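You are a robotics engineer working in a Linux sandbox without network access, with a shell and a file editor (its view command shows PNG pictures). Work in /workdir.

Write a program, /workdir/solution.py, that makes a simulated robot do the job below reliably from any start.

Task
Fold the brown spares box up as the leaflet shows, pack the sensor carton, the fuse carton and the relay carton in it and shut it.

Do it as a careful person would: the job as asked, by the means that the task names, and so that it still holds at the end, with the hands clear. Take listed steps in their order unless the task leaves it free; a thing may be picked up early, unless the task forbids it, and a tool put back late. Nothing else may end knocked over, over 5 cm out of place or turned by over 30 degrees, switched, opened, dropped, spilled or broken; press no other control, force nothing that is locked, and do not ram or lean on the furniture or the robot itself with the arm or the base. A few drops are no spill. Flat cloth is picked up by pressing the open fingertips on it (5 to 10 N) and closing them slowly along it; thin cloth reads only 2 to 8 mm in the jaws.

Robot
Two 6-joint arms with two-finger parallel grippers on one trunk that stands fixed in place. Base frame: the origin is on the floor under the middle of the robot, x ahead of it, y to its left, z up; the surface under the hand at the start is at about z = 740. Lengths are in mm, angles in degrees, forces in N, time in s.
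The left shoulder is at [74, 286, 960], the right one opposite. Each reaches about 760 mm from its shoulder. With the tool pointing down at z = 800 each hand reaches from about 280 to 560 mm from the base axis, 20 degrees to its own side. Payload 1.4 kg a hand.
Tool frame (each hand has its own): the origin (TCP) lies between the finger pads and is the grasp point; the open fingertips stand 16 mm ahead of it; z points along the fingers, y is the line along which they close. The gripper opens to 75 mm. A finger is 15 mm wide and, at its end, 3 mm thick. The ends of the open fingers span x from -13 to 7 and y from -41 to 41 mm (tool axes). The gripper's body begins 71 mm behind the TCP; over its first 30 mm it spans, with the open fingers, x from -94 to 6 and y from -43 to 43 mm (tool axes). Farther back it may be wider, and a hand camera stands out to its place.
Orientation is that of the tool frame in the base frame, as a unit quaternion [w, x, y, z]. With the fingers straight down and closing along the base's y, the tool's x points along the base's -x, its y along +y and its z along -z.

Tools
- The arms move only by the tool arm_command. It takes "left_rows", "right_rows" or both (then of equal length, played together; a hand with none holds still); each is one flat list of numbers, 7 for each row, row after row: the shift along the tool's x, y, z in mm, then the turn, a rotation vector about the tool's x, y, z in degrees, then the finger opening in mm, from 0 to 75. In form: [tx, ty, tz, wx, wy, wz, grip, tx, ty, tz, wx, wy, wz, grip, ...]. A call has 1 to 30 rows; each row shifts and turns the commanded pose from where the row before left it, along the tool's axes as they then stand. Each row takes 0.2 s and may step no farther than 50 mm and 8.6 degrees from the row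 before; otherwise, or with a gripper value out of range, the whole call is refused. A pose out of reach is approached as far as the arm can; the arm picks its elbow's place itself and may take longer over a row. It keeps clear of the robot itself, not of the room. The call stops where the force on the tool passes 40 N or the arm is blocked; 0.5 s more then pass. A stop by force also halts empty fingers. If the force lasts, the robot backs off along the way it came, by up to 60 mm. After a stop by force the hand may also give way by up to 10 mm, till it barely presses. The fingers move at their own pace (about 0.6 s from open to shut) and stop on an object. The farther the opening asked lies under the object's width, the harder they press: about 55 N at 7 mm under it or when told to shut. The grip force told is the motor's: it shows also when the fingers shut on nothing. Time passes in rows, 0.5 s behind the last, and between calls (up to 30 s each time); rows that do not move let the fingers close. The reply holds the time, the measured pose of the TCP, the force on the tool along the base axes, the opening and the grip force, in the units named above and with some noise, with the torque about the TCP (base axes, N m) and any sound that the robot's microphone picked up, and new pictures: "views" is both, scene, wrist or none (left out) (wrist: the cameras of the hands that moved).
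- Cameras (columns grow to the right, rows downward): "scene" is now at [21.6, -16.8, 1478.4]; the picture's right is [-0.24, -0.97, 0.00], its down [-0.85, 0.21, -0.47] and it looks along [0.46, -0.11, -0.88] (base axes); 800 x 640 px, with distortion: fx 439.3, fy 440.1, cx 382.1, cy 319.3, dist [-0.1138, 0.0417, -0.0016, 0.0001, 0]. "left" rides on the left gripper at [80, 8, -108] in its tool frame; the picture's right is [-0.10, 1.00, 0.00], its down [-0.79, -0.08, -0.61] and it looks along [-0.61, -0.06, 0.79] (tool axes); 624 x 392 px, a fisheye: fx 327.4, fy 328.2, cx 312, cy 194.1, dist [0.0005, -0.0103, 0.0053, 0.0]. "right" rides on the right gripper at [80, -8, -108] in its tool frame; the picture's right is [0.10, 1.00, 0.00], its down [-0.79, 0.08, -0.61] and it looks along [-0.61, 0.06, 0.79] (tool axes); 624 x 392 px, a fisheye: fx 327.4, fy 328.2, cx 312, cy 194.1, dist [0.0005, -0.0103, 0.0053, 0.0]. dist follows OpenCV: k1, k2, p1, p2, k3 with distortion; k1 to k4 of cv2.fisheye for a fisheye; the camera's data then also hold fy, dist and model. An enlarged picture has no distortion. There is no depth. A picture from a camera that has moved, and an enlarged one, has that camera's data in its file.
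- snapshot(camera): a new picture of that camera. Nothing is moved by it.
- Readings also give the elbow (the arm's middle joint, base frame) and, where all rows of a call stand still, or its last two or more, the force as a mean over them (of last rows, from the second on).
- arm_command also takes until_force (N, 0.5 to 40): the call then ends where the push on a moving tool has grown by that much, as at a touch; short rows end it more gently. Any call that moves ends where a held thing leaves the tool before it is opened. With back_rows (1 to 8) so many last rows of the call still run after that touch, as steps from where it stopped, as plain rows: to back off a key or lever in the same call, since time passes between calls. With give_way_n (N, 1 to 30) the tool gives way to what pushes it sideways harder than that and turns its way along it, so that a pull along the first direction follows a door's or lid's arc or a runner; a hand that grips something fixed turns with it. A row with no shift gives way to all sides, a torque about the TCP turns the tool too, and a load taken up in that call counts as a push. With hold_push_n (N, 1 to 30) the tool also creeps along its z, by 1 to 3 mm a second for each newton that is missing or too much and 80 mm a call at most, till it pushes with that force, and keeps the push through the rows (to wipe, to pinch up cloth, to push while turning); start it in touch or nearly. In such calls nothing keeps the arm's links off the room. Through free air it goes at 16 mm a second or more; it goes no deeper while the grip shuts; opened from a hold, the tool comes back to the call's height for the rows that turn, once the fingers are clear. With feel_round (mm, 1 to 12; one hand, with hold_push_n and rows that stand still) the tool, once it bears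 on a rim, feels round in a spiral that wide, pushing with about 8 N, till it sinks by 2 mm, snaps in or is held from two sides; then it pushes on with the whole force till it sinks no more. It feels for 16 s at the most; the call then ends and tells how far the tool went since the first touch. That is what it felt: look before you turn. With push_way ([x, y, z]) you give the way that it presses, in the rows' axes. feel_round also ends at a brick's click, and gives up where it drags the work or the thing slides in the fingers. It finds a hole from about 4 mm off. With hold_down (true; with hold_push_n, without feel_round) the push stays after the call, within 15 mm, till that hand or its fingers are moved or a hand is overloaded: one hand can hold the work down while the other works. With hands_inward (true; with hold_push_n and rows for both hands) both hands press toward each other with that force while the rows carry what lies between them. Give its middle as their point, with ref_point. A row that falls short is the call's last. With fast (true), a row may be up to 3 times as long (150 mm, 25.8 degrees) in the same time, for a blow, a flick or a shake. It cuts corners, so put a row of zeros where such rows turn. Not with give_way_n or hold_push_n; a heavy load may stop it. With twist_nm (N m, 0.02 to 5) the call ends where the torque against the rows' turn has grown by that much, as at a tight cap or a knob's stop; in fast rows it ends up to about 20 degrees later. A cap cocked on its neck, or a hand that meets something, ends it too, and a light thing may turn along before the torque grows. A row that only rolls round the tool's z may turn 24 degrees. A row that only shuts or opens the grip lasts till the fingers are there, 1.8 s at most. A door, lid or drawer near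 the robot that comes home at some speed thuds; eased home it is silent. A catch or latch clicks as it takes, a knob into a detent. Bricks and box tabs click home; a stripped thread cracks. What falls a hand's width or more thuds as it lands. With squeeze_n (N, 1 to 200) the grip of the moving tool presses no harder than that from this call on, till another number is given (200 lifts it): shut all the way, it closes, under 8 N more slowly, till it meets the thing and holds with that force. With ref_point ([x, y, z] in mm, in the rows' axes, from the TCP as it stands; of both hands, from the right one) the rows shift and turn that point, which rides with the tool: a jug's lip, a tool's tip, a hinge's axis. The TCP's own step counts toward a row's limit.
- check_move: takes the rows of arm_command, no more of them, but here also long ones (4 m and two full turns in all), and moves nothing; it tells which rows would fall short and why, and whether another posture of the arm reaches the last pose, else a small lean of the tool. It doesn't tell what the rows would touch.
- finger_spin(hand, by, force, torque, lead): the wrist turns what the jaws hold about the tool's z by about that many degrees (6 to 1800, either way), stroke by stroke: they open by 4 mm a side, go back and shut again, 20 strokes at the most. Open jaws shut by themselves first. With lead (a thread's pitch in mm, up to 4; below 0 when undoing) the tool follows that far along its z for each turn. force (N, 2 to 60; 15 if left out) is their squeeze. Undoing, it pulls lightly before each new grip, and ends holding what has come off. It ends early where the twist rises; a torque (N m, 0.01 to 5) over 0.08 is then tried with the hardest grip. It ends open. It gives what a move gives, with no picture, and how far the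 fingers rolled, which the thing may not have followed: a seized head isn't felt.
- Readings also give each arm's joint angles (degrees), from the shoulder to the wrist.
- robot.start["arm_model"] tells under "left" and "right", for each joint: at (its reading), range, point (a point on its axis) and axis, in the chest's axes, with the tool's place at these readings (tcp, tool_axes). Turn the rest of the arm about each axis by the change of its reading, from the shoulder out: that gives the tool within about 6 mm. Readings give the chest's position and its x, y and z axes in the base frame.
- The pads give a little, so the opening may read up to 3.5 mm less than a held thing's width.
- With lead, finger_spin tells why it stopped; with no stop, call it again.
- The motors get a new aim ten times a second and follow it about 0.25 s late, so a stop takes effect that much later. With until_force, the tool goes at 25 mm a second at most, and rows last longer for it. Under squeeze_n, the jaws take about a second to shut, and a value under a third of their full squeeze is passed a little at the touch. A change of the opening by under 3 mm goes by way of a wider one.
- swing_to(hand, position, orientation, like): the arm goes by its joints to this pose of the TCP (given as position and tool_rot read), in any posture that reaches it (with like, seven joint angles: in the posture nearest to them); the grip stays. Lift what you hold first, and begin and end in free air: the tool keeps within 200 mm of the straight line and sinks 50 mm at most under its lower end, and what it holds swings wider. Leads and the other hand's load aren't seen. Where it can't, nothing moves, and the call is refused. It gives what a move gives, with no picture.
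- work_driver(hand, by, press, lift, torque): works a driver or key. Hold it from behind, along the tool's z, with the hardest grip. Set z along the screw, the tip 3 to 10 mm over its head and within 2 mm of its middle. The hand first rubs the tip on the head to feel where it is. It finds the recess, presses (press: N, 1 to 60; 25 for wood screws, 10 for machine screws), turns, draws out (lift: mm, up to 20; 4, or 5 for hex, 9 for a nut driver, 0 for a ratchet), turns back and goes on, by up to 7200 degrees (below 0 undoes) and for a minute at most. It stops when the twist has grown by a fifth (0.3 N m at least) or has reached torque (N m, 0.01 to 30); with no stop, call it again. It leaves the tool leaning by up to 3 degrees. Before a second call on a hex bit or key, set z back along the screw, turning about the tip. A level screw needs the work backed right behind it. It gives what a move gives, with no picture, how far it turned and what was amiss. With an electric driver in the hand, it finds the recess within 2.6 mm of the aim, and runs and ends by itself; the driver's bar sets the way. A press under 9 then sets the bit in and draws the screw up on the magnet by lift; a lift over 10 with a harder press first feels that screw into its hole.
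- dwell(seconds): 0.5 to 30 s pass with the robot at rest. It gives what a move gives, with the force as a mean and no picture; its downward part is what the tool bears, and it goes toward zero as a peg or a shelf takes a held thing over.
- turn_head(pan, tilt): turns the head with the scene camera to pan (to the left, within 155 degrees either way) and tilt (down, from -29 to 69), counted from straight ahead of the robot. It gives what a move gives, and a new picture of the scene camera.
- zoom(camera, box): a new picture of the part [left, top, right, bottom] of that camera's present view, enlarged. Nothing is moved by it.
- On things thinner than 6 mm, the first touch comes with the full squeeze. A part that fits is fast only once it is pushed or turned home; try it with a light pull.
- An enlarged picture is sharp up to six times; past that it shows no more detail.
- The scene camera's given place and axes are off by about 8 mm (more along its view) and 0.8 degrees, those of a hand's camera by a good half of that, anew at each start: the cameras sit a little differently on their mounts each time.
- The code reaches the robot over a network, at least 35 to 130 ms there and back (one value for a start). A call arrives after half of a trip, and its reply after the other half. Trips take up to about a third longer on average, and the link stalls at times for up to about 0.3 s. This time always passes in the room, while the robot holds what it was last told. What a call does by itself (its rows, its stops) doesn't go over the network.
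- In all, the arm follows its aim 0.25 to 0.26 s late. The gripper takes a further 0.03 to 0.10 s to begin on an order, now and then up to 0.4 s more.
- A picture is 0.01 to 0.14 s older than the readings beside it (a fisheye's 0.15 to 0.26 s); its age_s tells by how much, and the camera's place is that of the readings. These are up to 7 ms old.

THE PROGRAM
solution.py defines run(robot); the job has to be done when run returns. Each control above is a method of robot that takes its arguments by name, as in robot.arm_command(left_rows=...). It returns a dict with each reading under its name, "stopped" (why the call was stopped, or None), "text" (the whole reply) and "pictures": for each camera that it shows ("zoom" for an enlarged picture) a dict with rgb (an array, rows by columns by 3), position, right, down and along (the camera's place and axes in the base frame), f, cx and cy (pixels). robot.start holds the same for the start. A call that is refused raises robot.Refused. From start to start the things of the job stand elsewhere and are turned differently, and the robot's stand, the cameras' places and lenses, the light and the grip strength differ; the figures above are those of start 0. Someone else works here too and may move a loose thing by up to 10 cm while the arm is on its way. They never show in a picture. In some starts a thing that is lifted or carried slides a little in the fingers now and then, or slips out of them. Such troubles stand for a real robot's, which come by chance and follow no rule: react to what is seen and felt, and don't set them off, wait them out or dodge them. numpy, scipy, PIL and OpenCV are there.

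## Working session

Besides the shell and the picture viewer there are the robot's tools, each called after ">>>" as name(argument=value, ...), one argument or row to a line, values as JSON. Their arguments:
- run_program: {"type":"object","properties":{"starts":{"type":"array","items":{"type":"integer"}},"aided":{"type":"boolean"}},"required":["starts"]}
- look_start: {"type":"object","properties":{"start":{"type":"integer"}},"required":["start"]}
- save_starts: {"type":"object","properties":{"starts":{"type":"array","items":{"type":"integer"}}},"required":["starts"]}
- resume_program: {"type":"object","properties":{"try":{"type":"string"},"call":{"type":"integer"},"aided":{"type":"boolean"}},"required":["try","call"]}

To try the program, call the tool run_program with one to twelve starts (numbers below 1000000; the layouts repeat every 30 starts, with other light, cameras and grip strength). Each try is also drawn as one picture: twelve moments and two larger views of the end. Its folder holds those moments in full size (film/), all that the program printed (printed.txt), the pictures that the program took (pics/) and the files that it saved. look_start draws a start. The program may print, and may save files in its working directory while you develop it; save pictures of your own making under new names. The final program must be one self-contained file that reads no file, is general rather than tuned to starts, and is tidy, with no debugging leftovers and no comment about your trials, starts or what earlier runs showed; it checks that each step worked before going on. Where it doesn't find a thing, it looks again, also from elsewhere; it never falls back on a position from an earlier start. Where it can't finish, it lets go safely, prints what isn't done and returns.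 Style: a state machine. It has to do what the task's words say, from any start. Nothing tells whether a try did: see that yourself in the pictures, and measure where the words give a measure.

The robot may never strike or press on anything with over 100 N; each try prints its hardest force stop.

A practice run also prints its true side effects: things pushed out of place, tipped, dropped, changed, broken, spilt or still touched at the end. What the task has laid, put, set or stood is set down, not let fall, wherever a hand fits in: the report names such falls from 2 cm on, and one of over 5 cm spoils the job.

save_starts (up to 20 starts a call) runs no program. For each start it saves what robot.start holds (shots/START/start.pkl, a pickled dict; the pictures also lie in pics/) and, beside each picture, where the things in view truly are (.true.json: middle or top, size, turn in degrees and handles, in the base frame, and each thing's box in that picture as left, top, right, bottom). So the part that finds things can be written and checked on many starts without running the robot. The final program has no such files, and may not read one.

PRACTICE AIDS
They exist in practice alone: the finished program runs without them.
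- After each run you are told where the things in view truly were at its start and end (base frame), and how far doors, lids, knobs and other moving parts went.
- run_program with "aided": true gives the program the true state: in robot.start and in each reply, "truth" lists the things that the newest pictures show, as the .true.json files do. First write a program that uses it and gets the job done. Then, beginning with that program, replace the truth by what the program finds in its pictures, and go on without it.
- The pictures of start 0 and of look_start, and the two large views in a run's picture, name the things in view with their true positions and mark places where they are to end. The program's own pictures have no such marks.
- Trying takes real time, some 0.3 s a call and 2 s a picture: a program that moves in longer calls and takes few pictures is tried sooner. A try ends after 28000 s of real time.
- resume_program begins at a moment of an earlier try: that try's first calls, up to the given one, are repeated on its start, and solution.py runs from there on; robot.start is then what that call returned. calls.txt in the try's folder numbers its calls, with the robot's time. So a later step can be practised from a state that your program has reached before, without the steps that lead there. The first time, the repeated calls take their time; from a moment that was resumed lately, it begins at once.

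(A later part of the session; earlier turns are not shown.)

View /workdir/pics/a.png

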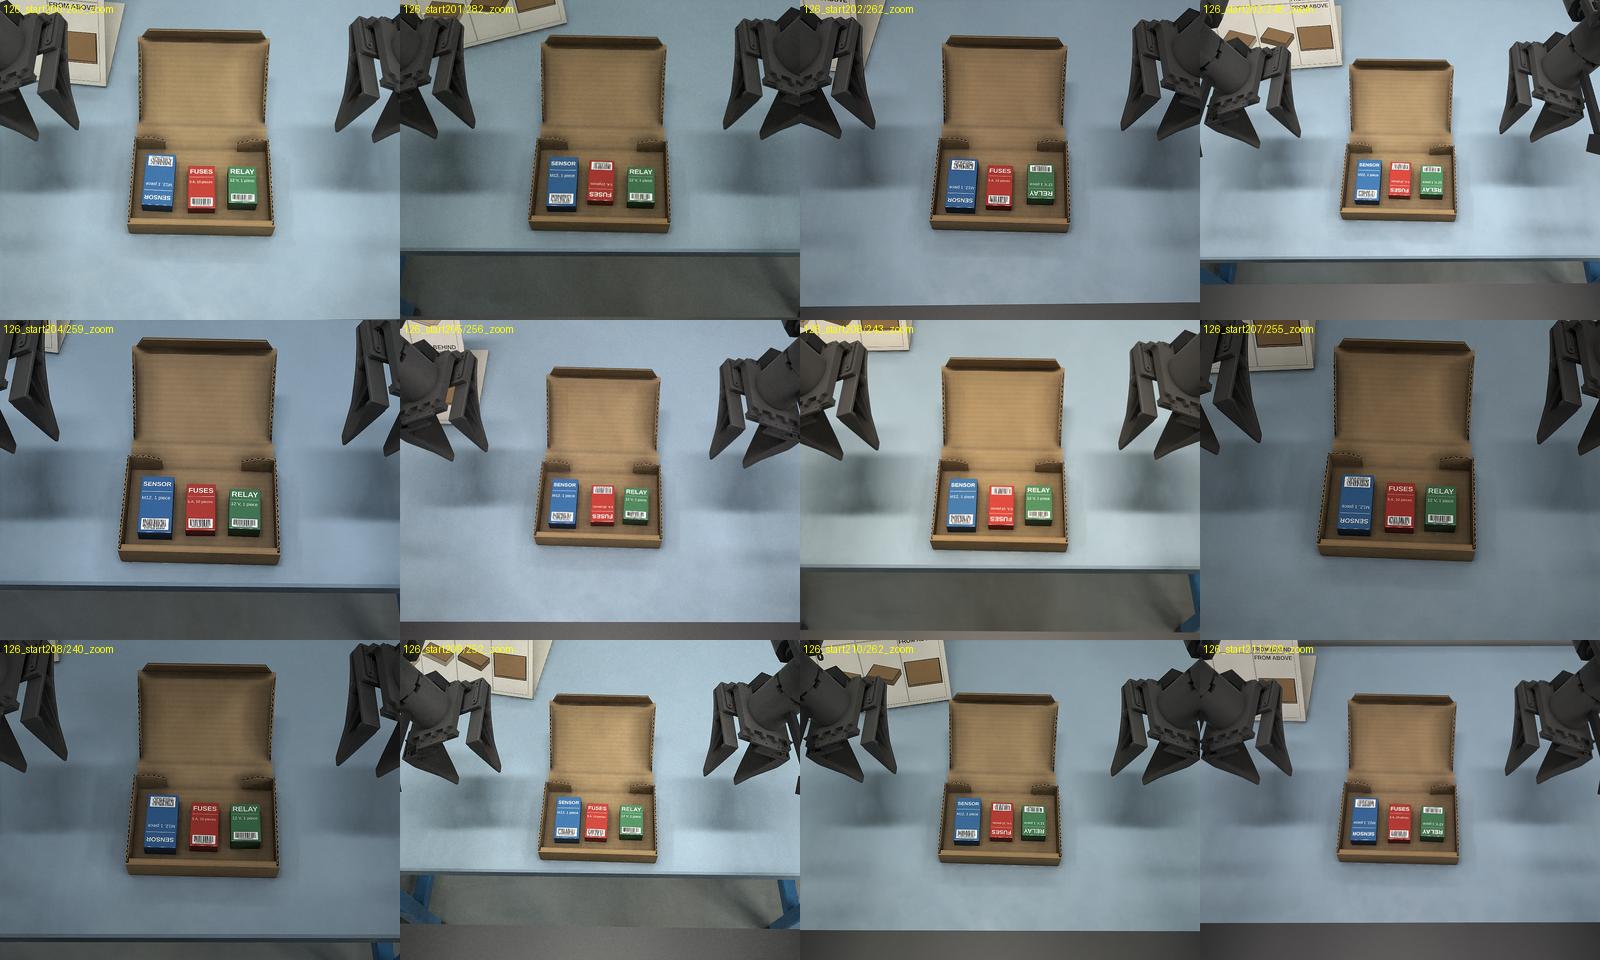

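View /workdir/pics/b.png

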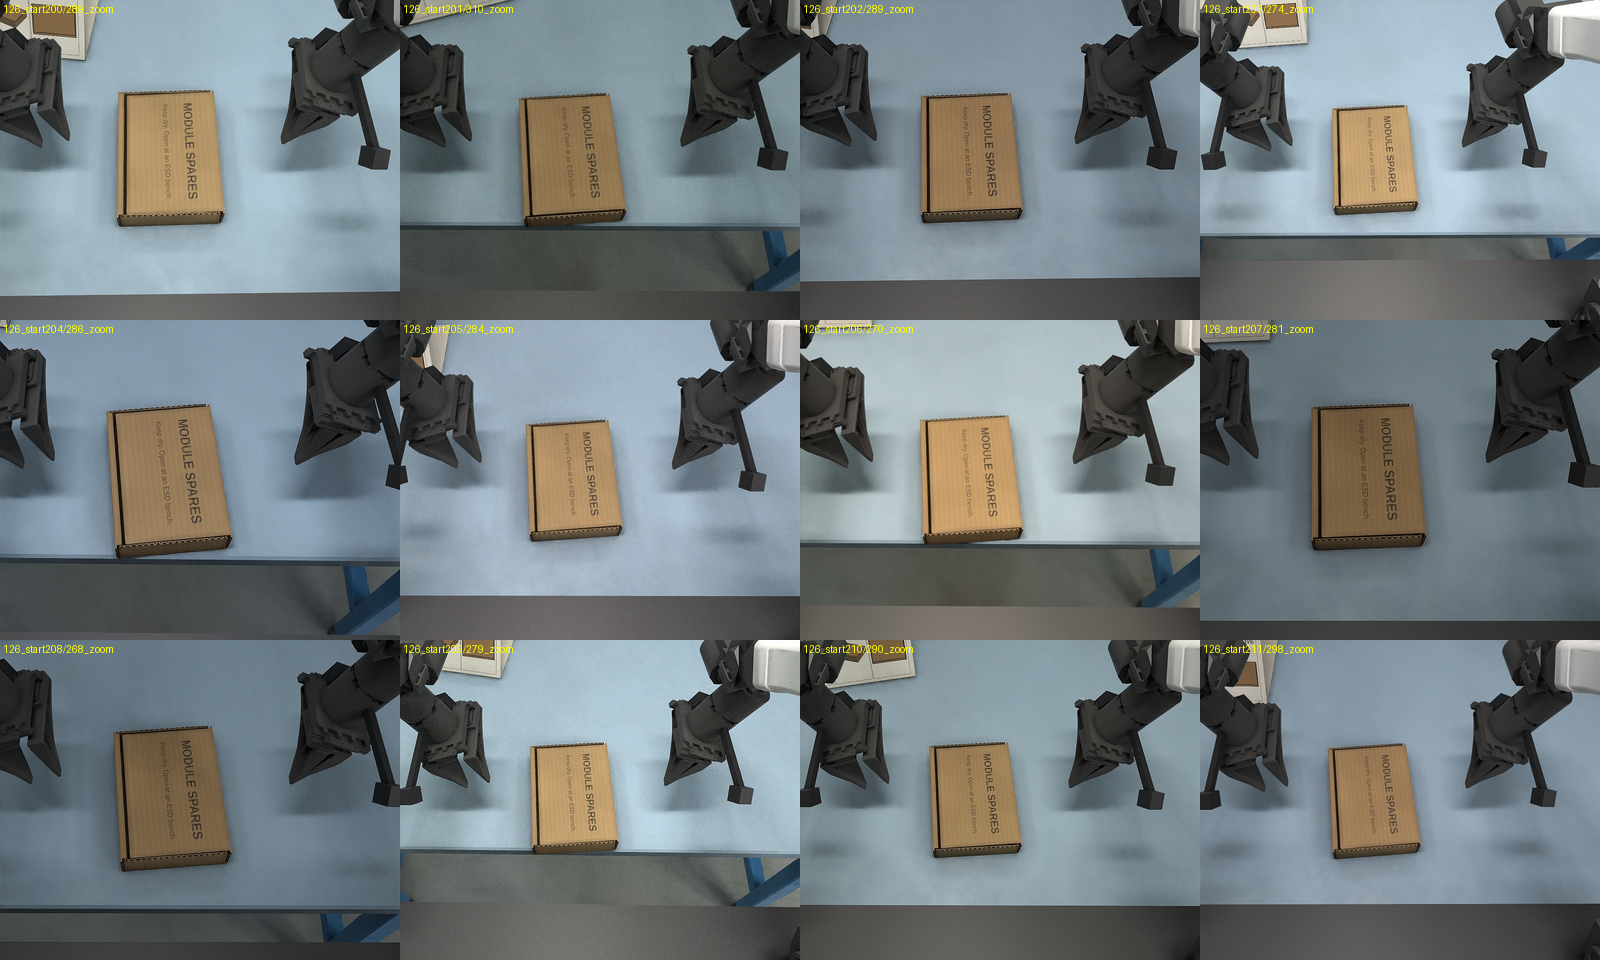

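>>> run_program(
  starts=[212,213,214,215,216,217,218,219,220,221,222,223],
  aided=false,
)

```text
start 212: the program ran to its end; ended at 757 s after 236 calls; force stops 0; side effects: none; picture: runs/127_start212/film.png
truly, at the start (base frame, mm): brown spares box middle [403.0, -2.0, 741.0], turned 2.0 degrees; sensor carton middle [341.0, 378.0, 752.0], turned -14.0 degrees; brown spares box inside top [403.0, 0.0, 743.0], turned 2.0 degrees; fuse carton middle [317.0, -222.0, 750.0], turned 34.0 degrees; relay carton middle [570.0, -187.0, 753.0], turned -65.0 degrees; brown spares box left back ear middle [280.0, 84.0, 741.0], turned to 0.0 degrees (shut 90.0, open 0.0); brown spares box left lid wing middle [287.0, 173.0, 741.0], turned to 0.0 degrees (shut 90.0, open 0.0); brown spares box back wall middle [400.0, 89.0, 741.0], turned to -0.0 degrees (shut 90.0, open 0.0); brown spares box lid middle [398.0, 174.0, 741.0], turned to 0.0 degrees (shut 90.0, open 0.0); brown spares box left side middle [283.0, -6.0, 741.0], turned to 0.0 degrees (shut 90.0, open 0.0); brown spares box left front ear middle [286.0, -97.0, 741.0], turned to 0.0 degrees (shut 90.0, open 0.0); brown spares box lid flap middle [395.0, 255.0, 741.0], turned to 0.0 degrees (shut 90.0, open 0.0); brown spares box right lid wing middle [509.0, 180.0, 741.0], turned to 0.0 degrees (shut 90.0, open 0.0); brown spares box right back ear middle [521.0, 92.0, 741.0], turned to 0.0 degrees (shut 90.0, open 0.0); brown spares box front wall middle [406.0, -93.0, 741.0], turned to -0.0 degrees (shut 90.0, open 0.0); brown spares box wall top middle [407.0, -115.0, 741.0], turned to -0.0 degrees (shut 90.0, open 0.0)
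truly, at the end (base frame, mm): brown spares box middle [374.0, -3.0, 741.0], turned -175.0 degrees; sensor carton middle [435.0, 2.0, 755.0], turned -176.0 degrees; brown spares box inside top [374.0, -5.0, 743.0], turned -175.0 degrees; brown spares box wall top middle [368.0, 65.0, 780.0], turned to 84.6 degrees (shut 90.0, open 0.0); brown spares box front wall middle [367.0, 68.0, 761.0], turned to 89.2 degrees (shut 90.0, open 0.0); brown spares box back wall middle [381.0, -76.0, 761.0], turned to 86.9 degrees (shut 90.0, open 0.0); brown spares box inner wall middle [368.0, 61.0, 762.0], turned to 94.3 degrees (shut 90.0, open 0.0); brown spares box lid flap middle [368.0, 56.0, 759.0], turned to 83.8 degrees (shut 90.0, open 0.0); brown spares box lid middle [375.0, -10.0, 777.0], turned to 95.6 degrees (shut 90.0, open 0.0); brown spares box right lid wing middle [280.0, -18.0, 763.0], turned to 99.1 degrees (shut 90.0, open 0.0); brown spares box right side middle [274.0, -13.0, 761.0], turned to 91.9 degrees (shut 90.0, open 0.0); brown spares box left lid wing middle [469.0, 0.0, 763.0], turned to 99.0 degrees (shut 90.0, open 0.0); brown spares box left side middle [475.0, 6.0, 761.0], turned to 91.4 degrees (shut 90.0, open 0.0); leaflet middle [683.0, 400.0, 873.0], turned -96.0 degrees
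truly, parts that move: brown spares box left back ear turns from 90 (shut) to 0 (open) degrees: 0 at the start, -75.4 to 155.1 on the way, 89.3 at the end; brown spares box left lid wing turns from 90 (shut) to 0 (open) degrees: 0 at the start, 0 to 172 on the way, 99 at the end; brown spares box back wall turns from 90 (shut) to 0 (open) degrees: -0 at the start, -0.5 to 90.7 on the way, 86.9 at the end; brown spares box lid turns from 90 (shut) to 0 (open) degrees: 0 at the start, -0.4 to 95.6 on the way, 95.6 at the end; brown spares box left side turns from 90 (shut) to 0 (open) degrees: 0 at the start, -0.1 to 159.5 on the way, 91.4 at the end; brown spares box left front ear turns from 90 (shut) to 0 (open) degrees: 0 at the start, -75.4 to 160.6 on the way, 89.5 at the end; brown spares box lid flap turns from 90 (shut) to 0 (open) degrees: 0 at the start, 0 to 121.6 on the way, 83.8 at the end; brown spares box right lid wing turns from 90 (shut) to 0 (open) degrees: 0 at the start, 0 to 172 on the way, 99.1 at the end
The box is folded, packed and shut.

start 213: the program ran to its end; ended at 746 s after 244 calls; force stops 0; side effects: none; picture: runs/127_start213/film.png
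truly, at the start (base frame, mm): brown spares box middle [367.0, 5.0, 741.0], turned -126.0 degrees; sensor carton middle [398.0, 265.0, 752.0], turned -33.0 degrees; brown spares box inside top [368.0, 4.0, 743.0], turned -126.0 degrees; fuse carton middle [215.0, -248.0, 750.0], turned 79.0 degrees; relay carton middle [275.0, -179.0, 753.0], turned 83.0 degrees; brown spares box inner wall middle [257.0, 84.0, 741.0], turned to 0.0 degrees (shut 90.0, open 0.0); brown spares box wall top middle [275.0, 71.0, 741.0], turned to -0.0 degrees (shut 90.0, open 0.0); brown spares box front wall middle [293.0, 58.0, 741.0], turned to -0.0 degrees (shut 90.0, open 0.0); brown spares box right front ear middle [222.0, -39.0, 741.0], turned to 0.0 degrees (shut 90.0, open 0.0); brown spares box right side middle [296.0, -93.0, 741.0], turned to 0.0 degrees (shut 90.0, open 0.0); brown spares box left front ear middle [362.0, 156.0, 741.0], turned to 0.0 degrees (shut 90.0, open 0.0); brown spares box right back ear middle [370.0, -145.0, 741.0], turned to 0.0 degrees (shut 90.0, open 0.0); brown spares box left side middle [437.0, 103.0, 741.0], turned to 0.0 degrees (shut 90.0, open 0.0); brown spares box right lid wing middle [447.0, -189.0, 741.0], turned to 0.0 degrees (shut 90.0, open 0.0); brown spares box back wall middle [441.0, -48.0, 741.0], turned to -0.0 degrees (shut 90.0, open 0.0); brown spares box lid middle [510.0, -98.0, 741.0], turned to 0.0 degrees (shut 90.0, open 0.0)
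truly, at the end (base frame, mm): brown spares box middle [381.0, -14.0, 741.0], turned -177.0 degrees; sensor carton middle [440.0, -12.0, 755.0], turned -177.0 degrees; brown spares box inside top [381.0, -16.0, 743.0], turned -177.0 degrees; brown spares box wall top middle [378.0, 54.0, 780.0], turned to 84.7 degrees (shut 90.0, open 0.0); brown spares box front wall middle [377.0, 58.0, 761.0], turned to 89.2 degrees (shut 90.0, open 0.0); brown spares box back wall middle [385.0, -87.0, 761.0], turned to 87.0 degrees (shut 90.0, open 0.0); brown spares box inner wall middle [378.0, 51.0, 762.0], turned to 94.2 degrees (shut 90.0, open 0.0); brown spares box lid flap middle [378.0, 46.0, 758.0], turned to 83.6 degrees (shut 90.0, open 0.0); brown spares box right back ear middle [305.0, -86.0, 760.0], turned to 89.5 degrees (shut 90.0, open 0.0); brown spares box right front ear middle [300.0, 50.0, 761.0], turned to 89.5 degrees (shut 90.0, open 0.0); brown spares box left front ear middle [456.0, 58.0, 761.0], turned to 89.5 degrees (shut 90.0, open 0.0); brown spares box left back ear middle [464.0, -78.0, 760.0], turned to 89.5 degrees (shut 90.0, open 0.0); brown spares box lid middle [381.0, -21.0, 776.0], turned to 95.8 degrees (shut 90.0, open 0.0); brown spares box right lid wing middle [287.0, -24.0, 762.0], turned to 99.0 degrees (shut 90.0, open 0.0); brown spares box right side middle [279.0, -19.0, 761.0], turned to 89.6 degrees (shut 90.0, open 0.0); brown spares box left lid wing middle [476.0, -14.0, 762.0], turned to 98.4 degrees (shut 90.0, open 0.0)
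truly, parts that move: brown spares box inner wall turns from 90 (shut) to 0 (open) degrees: 0 at the start, 0 to 109 on the way, 94.2 at the end; brown spares box wall top turns from 90 (shut) to 0 (open) degrees: -0 at the start, -0 to 97.7 on the way, 84.7 at the end; brown spares box front wall turns from 90 (shut) to 0 (open) degrees: -0 at the start, -0.1 to 90.7 on the way, 89.2 at the end; brown spares box right front ear turns from 90 (shut) to 0 (open) degrees: 0 at the start, -74.9 to 156.4 on the way, 89.5 at the end; brown spares box right side turns from 90 (shut) to 0 (open) degrees: 0 at the start, -0.1 to 159.4 on the way, 89.6 at the end; brown spares box left front ear turns from 90 (shut) to 0 (open) degrees: 0 at the start, -75.4 to 158.8 on the way, 89.5 at the end; brown spares box right back ear turns from 90 (shut) to 0 (open) degrees: 0 at the start, -74.8 to 155.6 on the way, 89.5 at the end; brown spares box left side turns from 90 (shut) to 0 (open) degrees: 0 at the start, -0.1 to 159.5 on the way, 89.6 at the end
The box is folded, packed and shut.

start 214: the program ran to its end; ended at 705 s after 225 calls; force stops 0; side effects: none; picture: runs/127_start214/film.png
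truly, at the start (base frame, mm): brown spares box middle [411.0, -106.0, 741.0], turned -68.0 degrees; sensor carton middle [547.0, 278.0, 752.0], turned -57.0 degrees; brown spares box inside top [413.0, -106.0, 743.0], turned -68.0 degrees; fuse carton middle [379.0, -341.0, 750.0], turned 105.0 degrees; relay carton middle [487.0, -400.0, 753.0], turned 125.0 degrees; brown spares box left front ear middle [281.0, -29.0, 741.0], turned to 0.0 degrees (shut 90.0, open 0.0); brown spares box right front ear middle [371.0, -252.0, 741.0], turned to 0.0 degrees (shut 90.0, open 0.0); brown spares box left side middle [366.0, 6.0, 741.0], turned to 0.0 degrees (shut 90.0, open 0.0); brown spares box right side middle [456.0, -218.0, 741.0], turned to 0.0 degrees (shut 90.0, open 0.0); brown spares box left back ear middle [450.0, 39.0, 741.0], turned to 0.0 degrees (shut 90.0, open 0.0); brown spares box front wall middle [327.0, -140.0, 741.0], turned to -0.0 degrees (shut 90.0, open 0.0); brown spares box inner wall middle [286.0, -157.0, 741.0], turned to 0.0 degrees (shut 90.0, open 0.0); brown spares box wall top middle [306.0, -149.0, 741.0], turned to -0.0 degrees (shut 90.0, open 0.0); brown spares box right back ear middle [539.0, -185.0, 741.0], turned to 0.0 degrees (shut 90.0, open 0.0); brown spares box back wall middle [495.0, -73.0, 741.0], turned to -0.0 degrees (shut 90.0, open 0.0); brown spares box left lid wing middle [536.0, 63.0, 741.0], turned to 0.0 degrees (shut 90.0, open 0.0)
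truly, at the end (base frame, mm): brown spares box middle [387.0, -13.0, 741.0], turned -175.0 degrees; sensor carton middle [447.0, -11.0, 755.0], turned -174.0 degrees; brown spares box inside top [387.0, -15.0, 743.0], turned -175.0 degrees; fuse carton middle [385.0, -17.0, 753.0], turned 5.0 degrees; relay carton middle [329.0, -19.0, 756.0], turned 5.0 degrees; brown spares box wall top middle [381.0, 55.0, 780.0], turned to 84.9 degrees (shut 90.0, open 0.0); brown spares box front wall middle [381.0, 58.0, 761.0], turned to 89.2 degrees (shut 90.0, open 0.0); brown spares box back wall middle [393.0, -86.0, 761.0], turned to 86.8 degrees (shut 90.0, open 0.0); brown spares box inner wall middle [382.0, 51.0, 762.0], turned to 94.0 degrees (shut 90.0, open 0.0); brown spares box lid flap middle [382.0, 47.0, 763.0], turned to 85.3 degrees (shut 90.0, open 0.0); brown spares box right back ear middle [314.0, -88.0, 760.0], turned to 89.3 degrees (shut 90.0, open 0.0); brown spares box lid middle [388.0, -20.0, 779.0], turned to 94.0 degrees (shut 90.0, open 0.0); brown spares box left back ear middle [472.0, -75.0, 760.0], turned to 89.3 degrees (shut 90.0, open 0.0); brown spares box right lid wing middle [292.0, -26.0, 765.0], turned to 96.0 degrees (shut 90.0, open 0.0); brown spares box right side middle [287.0, -22.0, 761.0], turned to 91.7 degrees (shut 90.0, open 0.0); brown spares box left lid wing middle [482.0, -10.0, 765.0], turned to 98.2 degrees (shut 90.0, open 0.0)
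truly, parts that move: brown spares box left front ear turns from 90 (shut) to 0 (open) degrees: 0 at the start, -71.4 to 159.7 on the way, 89.5 at the end; brown spares box right front ear turns from 90 (shut) to 0 (open) degrees: 0 at the start, -27.9 to 154.8 on the way, 89.5 at the end; brown spares box left side turns from 90 (shut) to 0 (open) degrees: 0 at the start, 0 to 158.4 on the way, 91.2 at the end; brown spares box right side turns from 90 (shut) to 0 (open) degrees: 0 at the start, -0.1 to 146.4 on the way, 91.7 at the end; brown spares box left back ear turns from 90 (shut) to 0 (open) degrees: 0 at the start, -71.4 to 159.6 on the way, 89.3 at the end; brown spares box front wall turns from 90 (shut) to 0 (open) degrees: -0 at the start, -0.1 to 91.1 on the way, 89.2 at the end; brown spares box inner wall turns from 90 (shut) to 0 (open) degrees: 0 at the start, 0 to 109.5 on the way, 94 at the end; brown spares box wall top turns from 90 (shut) to 0 (open) degrees: -0 at the start, -0 to 98.2 on the way, 84.9 at the end
The box is folded, packed and shut.

start 215: the program ran to its end; ended at 543 s after 191 calls; force stops 0; side effects: none; picture: runs/127_start215/film.png
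truly, at the start (base frame, mm): brown spares box middle [416.0, -90.0, 741.0], turned -98.0 degrees; sensor carton middle [332.0, 180.0, 752.0], turned -178.0 degrees; brown spares box inside top [417.0, -90.0, 743.0], turned -98.0 degrees; fuse carton middle [456.0, -465.0, 750.0], turned -34.0 degrees; relay carton middle [484.0, -305.0, 753.0], turned 138.0 degrees; brown spares box left front ear middle [341.0, 42.0, 741.0], turned to 0.0 degrees (shut 90.0, open 0.0); brown spares box right front ear middle [309.0, -197.0, 741.0], turned to 0.0 degrees (shut 90.0, open 0.0); brown spares box right side middle [399.0, -209.0, 741.0], turned to 0.0 degrees (shut 90.0, open 0.0); brown spares box inner wall middle [282.0, -72.0, 741.0], turned to 0.0 degrees (shut 90.0, open 0.0); brown spares box wall top middle [304.0, -75.0, 741.0], turned to -0.0 degrees (shut 90.0, open 0.0); brown spares box front wall middle [326.0, -78.0, 741.0], turned to -0.0 degrees (shut 90.0, open 0.0); brown spares box left side middle [432.0, 30.0, 741.0], turned to 0.0 degrees (shut 90.0, open 0.0); brown spares box right back ear middle [489.0, -221.0, 741.0], turned to 0.0 degrees (shut 90.0, open 0.0); brown spares box right lid wing middle [578.0, -224.0, 741.0], turned to 0.0 degrees (shut 90.0, open 0.0); brown spares box left back ear middle [521.0, 17.0, 741.0], turned to 0.0 degrees (shut 90.0, open 0.0); brown spares box back wall middle [506.0, -102.0, 741.0], turned to -0.0 degrees (shut 90.0, open 0.0)
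truly, at the end (base frame, mm): brown spares box middle [319.0, -323.0, 758.0], turned -178.0 degrees; sensor carton middle [351.0, 331.0, 752.0], turned -91.0 degrees; brown spares box inside top [320.0, -325.0, 760.0], turned -178.0 degrees; fuse carton middle [456.0, -464.0, 750.0], turned -34.0 degrees; relay carton middle [286.0, -413.0, 753.0], turned 145.0 degrees; brown spares box right back ear middle [245.0, -393.0, 791.0], turned to 85.5 degrees (shut 90.0, open 0.0); brown spares box right side middle [221.0, -324.0, 786.0], turned to 92.2 degrees (shut 90.0, open 0.0); brown spares box right front ear middle [241.0, -255.0, 775.0], turned to 88.2 degrees (shut 90.0, open 0.0); brown spares box inner wall middle [320.0, -239.0, 793.0], turned to 74.5 degrees (shut 90.0, open 0.0); brown spares box back wall middle [324.0, -413.0, 769.0], turned to -1.3 degrees (shut 90.0, open 0.0); brown spares box wall top middle [318.0, -224.0, 780.0], turned to 27.4 degrees (shut 90.0, open 0.0); brown spares box right lid wing middle [217.0, -505.0, 785.0], turned to 1.1 degrees (shut 90.0, open 0.0); brown spares box front wall middle [317.0, -238.0, 764.0], turned to 51.6 degrees (shut 90.0, open 0.0); brown spares box left back ear middle [403.0, -387.0, 777.0], turned to 87.8 degrees (shut 90.0, open 0.0); brown spares box lid middle [327.0, -498.0, 775.0], turned to -1.1 degrees (shut 90.0, open 0.0); brown spares box left side middle [421.0, -317.0, 769.0], turned to 92.2 degrees (shut 90.0, open 0.0)
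truly, parts that move: brown spares box left front ear turns from 90 (shut) to 0 (open) degrees: 0 at the start, -75.4 to 158.4 on the way, 88.2 at the end; brown spares box right front ear turns from 90 (shut) to 0 (open) degrees: 0 at the start, -75.5 to 153.6 on the way, 88.2 at the end; brown spares box right side turns from 90 (shut) to 0 (open) degrees: 0 at the start, -0.1 to 159.6 on the way, 92.2 at the end; brown spares box inner wall turns from 90 (shut) to 0 (open) degrees: 0 at the start, 0 to 121.8 on the way, 74.5 at the end; brown spares box wall top turns from 90 (shut) to 0 (open) degrees: -0 at the start, -0 to 97.7 on the way, 27.4 at the end; brown spares box front wall turns from 90 (shut) to 0 (open) degrees: -0 at the start, -0 to 90.9 on the way, 51.6 at the end; brown spares box left side turns from 90 (shut) to 0 (open) degrees: 0 at the start, 0 to 159.5 on the way, 92.2 at the end; brown spares box right back ear turns from 90 (shut) to 0 (open) degrees: 0 at the start, -75.5 to 155.2 on the way, 85.5 at the end
Trouble while raising the front wall and rolling it over the ears: stopped in row 2 (right hand): the held thing left the tool; the commanded pose is now the measured one
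Trouble while locking the tabs: the box does not look as it should
Trouble while locking the tabs: the box does not look as it should
Trouble while locking the tabs: the box does not look as it should
Trouble while locking the tabs: the box does not look as it should
Trouble while locking the tabs: the box does not look as it should
Trouble while locking the tabs: the box does not look as it should
Trouble while locking the tabs: the box does not look as it should
Trouble while locking the tabs: the box does not look as it should
Trouble while locking the tabs: the box does not look as it should
Not done: locking the tabs; creasing the back wall; folding the lid's wings; folding the lid's flap; raising the back wall and the lid; packing the cartons; shutting the lid

start 216: the program ran to its end; ended at 793 s after 254 calls; force stops 0; side effects: none; picture: runs/127_start216/film.png
truly, at the start (base frame, mm): brown spares box middle [388.0, 169.0, 741.0], turned -123.0 degrees; sensor carton middle [499.0, 467.0, 752.0], turned -175.0 degrees; brown spares box inside top [389.0, 168.0, 743.0], turned -123.0 degrees; fuse carton middle [275.0, -61.0, 750.0], turned 16.0 degrees; relay carton middle [418.0, -193.0, 753.0], turned 19.0 degrees; brown spares box front wall middle [312.0, 219.0, 741.0], turned to -0.0 degrees (shut 90.0, open 0.0); brown spares box wall top middle [293.0, 231.0, 741.0], turned to -0.0 degrees (shut 90.0, open 0.0); brown spares box left front ear middle [378.0, 320.0, 741.0], turned to 0.0 degrees (shut 90.0, open 0.0); brown spares box inner wall middle [275.0, 243.0, 741.0], turned to 0.0 degrees (shut 90.0, open 0.0); brown spares box right side middle [322.0, 68.0, 741.0], turned to 0.0 degrees (shut 90.0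, open 0.0); brown spares box left side middle [454.0, 270.0, 741.0], turned to 0.0 degrees (shut 90.0, open 0.0); brown spares box right back ear middle [397.0, 19.0, 741.0], turned to 0.0 degrees (shut 90.0, open 0.0); brown spares box right front ear middle [245.0, 119.0, 741.0], turned to 0.0 degrees (shut 90.0, open 0.0); brown spares box back wall middle [464.0, 119.0, 741.0], turned to -0.0 degrees (shut 90.0, open 0.0); brown spares box left back ear middle [529.0, 220.0, 741.0], turned to 0.0 degrees (shut 90.0, open 0.0); brown spares box right lid wing middle [476.0, -22.0, 741.0], turned to 0.0 degrees (shut 90.0, open 0.0)
truly, at the end (base frame, mm): brown spares box middle [383.0, -5.0, 741.0], turned -177.0 degrees; sensor carton middle [439.0, -5.0, 755.0], turned -178.0 degrees; brown spares box inside top [383.0, -6.0, 743.0], turned -177.0 degrees; brown spares box wall top middle [380.0, 64.0, 780.0], turned to 85.8 degrees (shut 90.0, open 0.0); brown spares box front wall middle [380.0, 67.0, 761.0], turned to 89.2 degrees (shut 90.0, open 0.0); brown spares box back wall middle [387.0, -77.0, 761.0], turned to 86.7 degrees (shut 90.0, open 0.0); brown spares box inner wall middle [380.0, 60.0, 761.0], turned to 93.1 degrees (shut 90.0, open 0.0); brown spares box lid flap middle [380.0, 56.0, 764.0], turned to 85.6 degrees (shut 90.0, open 0.0); brown spares box right back ear middle [307.0, -77.0, 761.0], turned to 89.4 degrees (shut 90.0, open 0.0); brown spares box right front ear middle [302.0, 60.0, 761.0], turned to 89.5 degrees (shut 90.0, open 0.0); brown spares box left back ear middle [466.0, -69.0, 760.0], turned to 89.3 degrees (shut 90.0, open 0.0); brown spares box lid middle [383.0, -12.0, 779.0], turned to 93.6 degrees (shut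 90.0, open 0.0); brown spares box right lid wing middle [289.0, -14.0, 765.0], turned to 99.0 degrees (shut 90.0, open 0.0); brown spares box right side middle [281.0, -10.0, 761.0], turned to 89.0 degrees (shut 90.0, open 0.0); brown spares box left lid wing middle [478.0, -5.0, 765.0], turned to 99.1 degrees (shut 90.0, open 0.0); brown spares box left side middle [484.0, 0.0, 761.0], turned to 90.8 degrees (shut 90.0, open 0.0)
truly, parts that move: brown spares box front wall turns from 90 (shut) to 0 (open) degrees: -0 at the start, -0.1 to 91 on the way, 89.2 at the end; brown spares box wall top turns from 90 (shut) to 0 (open) degrees: -0 at the start, -0 to 98.2 on the way, 85.8 at the end; brown spares box left front ear turns from 90 (shut) to 0 (open) degrees: 0 at the start, -75.8 to 162.4 on the way, 89.5 at the end; brown spares box inner wall turns from 90 (shut) to 0 (open) degrees: 0 at the start, 0 to 108.2 on the way, 93.1 at the end; brown spares box right side turns from 90 (shut) to 0 (open) degrees: 0 at the start, -0.1 to 159.2 on the way, 89 at the end; brown spares box left side turns from 90 (shut) to 0 (open) degrees: 0 at the start, 0 to 159.6 on the way, 90.8 at the end; brown spares box right back ear turns from 90 (shut) to 0 (open) degrees: 0 at the start, -74.3 to 156 on the way, 89.4 at the end; brown spares box right front ear turns from 90 (shut) to 0 (open) degrees: 0 at the start, -74.4 to 154.7 on the way, 89.5 at the end
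The box is folded, packed and shut.

start 217: the program ran to its end; ended at 707 s after 228 calls; force stops 0; side effects: none; picture: runs/127_start217/film.png
truly, at the start (base frame, mm): brown spares box middle [454.0, -24.0, 741.0], turned -105.0 degrees; sensor carton middle [556.0, 353.0, 752.0], turned 93.0 degrees; brown spares box inside top [455.0, -25.0, 743.0], turned -105.0 degrees; fuse carton middle [316.0, -247.0, 750.0], turned -93.0 degrees; relay carton middle [499.0, -289.0, 753.0], turned -19.0 degrees; brown spares box left front ear middle [397.0, 116.0, 741.0], turned to 0.0 degrees (shut 90.0, open 0.0); brown spares box inner wall middle [323.0, 11.0, 741.0], turned to 0.0 degrees (shut 90.0, open 0.0); brown spares box wall top middle [345.0, 5.0, 741.0], turned to -0.0 degrees (shut 90.0, open 0.0); brown spares box front wall middle [366.0, 0.0, 741.0], turned to -0.0 degrees (shut 90.0, open 0.0); brown spares box right front ear middle [334.0, -116.0, 741.0], turned to 0.0 degrees (shut 90.0, open 0.0); brown spares box left side middle [485.0, 92.0, 741.0], turned to 0.0 degrees (shut 90.0, open 0.0); brown spares box right side middle [422.0, -141.0, 741.0], turned to 0.0 degrees (shut 90.0, open 0.0); brown spares box left back ear middle [572.0, 68.0, 741.0], turned to 0.0 degrees (shut 90.0, open 0.0); brown spares box right back ear middle [509.0, -164.0, 741.0], turned to 0.0 degrees (shut 90.0, open 0.0); brown spares box back wall middle [541.0, -48.0, 741.0], turned to -0.0 degrees (shut 90.0, open 0.0); brown spares box right lid wing middle [597.0, -178.0, 741.0], turned to 0.0 degrees (shut 90.0, open 0.0)
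truly, at the end (base frame, mm): brown spares box middle [387.0, -25.0, 741.0], turned -177.0 degrees; sensor carton middle [446.0, -17.0, 755.0], turned 2.0 degrees; brown spares box inside top [387.0, -27.0, 743.0], turned -177.0 degrees; brown spares box wall top middle [384.0, 43.0, 780.0], turned to 84.0 degrees (shut 90.0, open 0.0); brown spares box back wall middle [390.0, -98.0, 761.0], turned to 86.8 degrees (shut 90.0, open 0.0); brown spares box front wall middle [384.0, 46.0, 761.0], turned to 89.2 degrees (shut 90.0, open 0.0); brown spares box inner wall middle [384.0, 39.0, 762.0], turned to 94.9 degrees (shut 90.0, open 0.0); brown spares box lid flap middle [384.0, 35.0, 762.0], turned to 85.1 degrees (shut 90.0, open 0.0); brown spares box right back ear middle [310.0, -97.0, 761.0], turned to 89.4 degrees (shut 90.0, open 0.0); brown spares box right front ear middle [306.0, 39.0, 761.0], turned to 89.5 degrees (shut 90.0, open 0.0); brown spares box lid middle [387.0, -32.0, 778.0], turned to 94.2 degrees (shut 90.0, open 0.0); brown spares box right lid wing middle [292.0, -35.0, 764.0], turned to 97.6 degrees (shut 90.0, open 0.0); brown spares box right side middle [285.0, -30.0, 761.0], turned to 89.1 degrees (shut 90.0, open 0.0); brown spares box left lid wing middle [482.0, -26.0, 764.0], turned to 98.0 degrees (shut 90.0, open 0.0); brown spares box left side middle [489.0, -21.0, 761.0], turned to 89.1 degrees (shut 90.0, open 0.0)
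truly, parts that move: brown spares box left front ear turns from 90 (shut) to 0 (open) degrees: 0 at the start, -70.4 to 154.4 on the way, 89.5 at the end; brown spares box inner wall turns from 90 (shut) to 0 (open) degrees: 0 at the start, 0 to 108.9 on the way, 94.9 at the end; brown spares box wall top turns from 90 (shut) to 0 (open) degrees: -0 at the start, -0 to 98.3 on the way, 84 at the end; brown spares box front wall turns from 90 (shut) to 0 (open) degrees: -0 at the start, -0 to 91.1 on the way, 89.2 at the end; brown spares box right front ear turns from 90 (shut) to 0 (open) degrees: 0 at the start, -74.2 to 160.1 on the way, 89.5 at the end; brown spares box left side turns from 90 (shut) to 0 (open) degrees: 0 at the start, -0.1 to 158.1 on the way, 89.1 at the end; brown spares box right side turns from 90 (shut) to 0 (open) degrees: 0 at the start, -0.1 to 159.2 on the way, 89.1 at the end; brown spares box left back ear turns from 90 (shut) to 0 (open) degrees: 0 at the start, -70.4 to 157.6 on the way, 89.4 at the end
The box is folded, packed and shut.

start 218: the program ran to its end; ended at 749 s after 241 calls; force stops 1, the hardest at 40 N; side effects: none; picture: runs/127_start218/film.png
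truly, at the start (base frame, mm): brown spares box middle [470.0, -125.0, 741.0], turned -124.0 degrees; sensor carton middle [250.0, 122.0, 752.0], turned -170.0 degrees; brown spares box inside top [472.0, -126.0, 743.0], turned -124.0 degrees; fuse carton middle [269.0, -208.0, 750.0], turned 63.0 degrees; relay carton middle [415.0, -357.0, 753.0], turned 130.0 degrees; brown spares box inner wall middle [358.0, -49.0, 741.0], turned to 0.0 degrees (shut 90.0, open 0.0); brown spares box wall top middle [377.0, -61.0, 741.0], turned to -0.0 degrees (shut 90.0, open 0.0); brown spares box front wall middle [395.0, -74.0, 741.0], turned to -0.0 degrees (shut 90.0, open 0.0); brown spares box left front ear middle [462.0, 26.0, 741.0], turned to 0.0 degrees (shut 90.0, open 0.0); brown spares box right side middle [403.0, -225.0, 741.0], turned to 0.0 degrees (shut 90.0, open 0.0); brown spares box right front ear middle [327.0, -173.0, 741.0], turned to 0.0 degrees (shut 90.0, open 0.0); brown spares box right back ear middle [477.0, -275.0, 741.0], turned to 0.0 degrees (shut 90.0, open 0.0); brown spares box left side middle [538.0, -25.0, 741.0], turned to 0.0 degrees (shut 90.0, open 0.0); brown spares box right lid wing middle [556.0, -317.0, 741.0], turned to 0.0 degrees (shut 90.0, open 0.0); brown spares box back wall middle [545.0, -176.0, 741.0], turned to -0.0 degrees (shut 90.0, open 0.0); brown spares box left back ear middle [612.0, -76.0, 741.0], turned to 0.0 degrees (shut 90.0, open 0.0)
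truly, at the end (base frame, mm): brown spares box middle [390.0, -14.0, 741.0], turned -177.0 degrees; sensor carton middle [448.0, -13.0, 755.0], turned -176.0 degrees; brown spares box inside top [390.0, -15.0, 743.0], turned -177.0 degrees; fuse carton middle [387.0, -12.0, 753.0], turned 4.0 degrees; brown spares box wall top middle [387.0, 55.0, 780.0], turned to 86.2 degrees (shut 90.0, open 0.0); brown spares box front wall middle [386.0, 58.0, 761.0], turned to 89.2 degrees (shut 90.0, open 0.0); brown spares box back wall middle [394.0, -86.0, 761.0], turned to 86.7 degrees (shut 90.0, open 0.0); brown spares box inner wall middle [387.0, 51.0, 761.0], turned to 92.7 degrees (shut 90.0, open 0.0); brown spares box lid flap middle [387.0, 47.0, 764.0], turned to 85.7 degrees (shut 90.0, open 0.0); brown spares box right back ear middle [314.0, -86.0, 761.0], turned to 89.2 degrees (shut 90.0, open 0.0); brown spares box right front ear middle [308.0, 50.0, 761.0], turned to 89.5 degrees (shut 90.0, open 0.0); brown spares box left front ear middle [465.0, 59.0, 761.0], turned to 89.5 degrees (shut 90.0, open 0.0); brown spares box left back ear middle [474.0, -78.0, 761.0], turned to 89.2 degrees (shut 90.0, open 0.0); brown spares box lid middle [391.0, -21.0, 779.0], turned to 93.5 degrees (shut 90.0, open 0.0); brown spares box right lid wing middle [296.0, -23.0, 765.0], turned to 97.7 degrees (shut 90.0, open 0.0); brown spares box right side middle [289.0, -19.0, 761.0], turned to 89.0 degrees (shut 90.0, open 0.0)
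truly, parts that move: brown spares box inner wall turns from 90 (shut) to 0 (open) degrees: 0 at the start, 0 to 108.5 on the way, 92.7 at the end; brown spares box wall top turns from 90 (shut) to 0 (open) degrees: -0 at the start, -0 to 97.6 on the way, 86.2 at the end; brown spares box front wall turns from 90 (shut) to 0 (open) degrees: -0 at the start, -0.1 to 91.3 on the way, 89.2 at the end; brown spares box left front ear turns from 90 (shut) to 0 (open) degrees: 0 at the start, -75 to 156.5 on the way, 89.5 at the end; brown spares box right side turns from 90 (shut) to 0 (open) degrees: 0 at the start, -0.1 to 158.9 on the way, 89 at the end; brown spares box right front ear turns from 90 (shut) to 0 (open) degrees: 0 at the start, -73.3 to 165.2 on the way, 89.5 at the end; brown spares box right back ear turns from 90 (shut) to 0 (open) degrees: 0 at the start, -73.3 to 156.3 on the way, 89.2 at the end; brown spares box left side turns from 90 (shut) to 0 (open) degrees: 0 at the start, -0.1 to 159.4 on the way, 89 at the end
Trouble while making room for the work: the sensor carton is not under the hand
The box is folded, packed and shut.

start 219: the program ran to its end; ended at 711 s after 226 calls; force stops 0; side effects: none; picture: runs/127_start219/film.png
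truly, at the start (base frame, mm): brown spares box middle [382.0, -9.0, 741.0], turned -100.0 degrees; sensor carton middle [440.0, 360.0, 752.0], turned -113.0 degrees; brown spares box inside top [383.0, -9.0, 743.0], turned -100.0 degrees; fuse carton middle [457.0, -315.0, 750.0], turned -175.0 degrees; relay carton middle [311.0, -227.0, 753.0], turned 16.0 degrees; brown spares box right front ear middle [271.0, -111.0, 741.0], turned to 0.0 degrees (shut 90.0, open 0.0); brown spares box right side middle [361.0, -127.0, 741.0], turned to 0.0 degrees (shut 90.0, open 0.0); brown spares box front wall middle [292.0, 7.0, 741.0], turned to -0.0 degrees (shut 90.0, open 0.0); brown spares box wall top middle [270.0, 11.0, 741.0], turned to -0.0 degrees (shut 90.0, open 0.0); brown spares box right back ear middle [449.0, -143.0, 741.0], turned to 0.0 degrees (shut 90.0, open 0.0); brown spares box left front ear middle [312.0, 126.0, 741.0], turned to 0.0 degrees (shut 90.0, open 0.0); brown spares box inner wall middle [249.0, 15.0, 741.0], turned to -0.0 degrees (shut 90.0, open 0.0); brown spares box left side middle [403.0, 110.0, 741.0], turned to 0.0 degrees (shut 90.0, open 0.0); brown spares box back wall middle [471.0, -24.0, 741.0], turned to -0.0 degrees (shut 90.0, open 0.0); brown spares box right lid wing middle [538.0, -149.0, 741.0], turned to 0.0 degrees (shut 90.0, open 0.0); brown spares box left back ear middle [491.0, 94.0, 741.0], turned to 0.0 degrees (shut 90.0, open 0.0)
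truly, at the end (base frame, mm): brown spares box middle [383.0, -13.0, 741.0], turned -177.0 degrees; sensor carton middle [444.0, -14.0, 755.0], turned -178.0 degrees; brown spares box inside top [383.0, -15.0, 743.0], turned -177.0 degrees; fuse carton middle [381.0, -11.0, 753.0], turned 2.0 degrees; relay carton middle [322.0, -18.0, 756.0], turned -178.0 degrees; brown spares box wall top middle [380.0, 55.0, 780.0], turned to 85.2 degrees (shut 90.0, open 0.0); brown spares box front wall middle [380.0, 58.0, 761.0], turned to 89.2 degrees (shut 90.0, open 0.0); brown spares box back wall middle [386.0, -86.0, 761.0], turned to 86.8 degrees (shut 90.0, open 0.0); brown spares box inner wall middle [380.0, 51.0, 762.0], turned to 93.7 degrees (shut 90.0, open 0.0); brown spares box lid flap middle [380.0, 47.0, 763.0], turned to 85.2 degrees (shut 90.0, open 0.0); brown spares box right back ear middle [306.0, -85.0, 761.0], turned to 89.3 degrees (shut 90.0, open 0.0); brown spares box right front ear middle [302.0, 52.0, 761.0], turned to 89.5 degrees (shut 90.0, open 0.0); brown spares box left back ear middle [466.0, -78.0, 761.0], turned to 89.3 degrees (shut 90.0, open 0.0); brown spares box lid middle [383.0, -20.0, 778.0], turned to 94.1 degrees (shut 90.0, open 0.0); brown spares box right lid wing middle [288.0, -22.0, 764.0], turned to 96.8 degrees (shut 90.0, open 0.0); brown spares box right side middle [281.0, -18.0, 761.0], turned to 89.1 degrees (shut 90.0, open 0.0)
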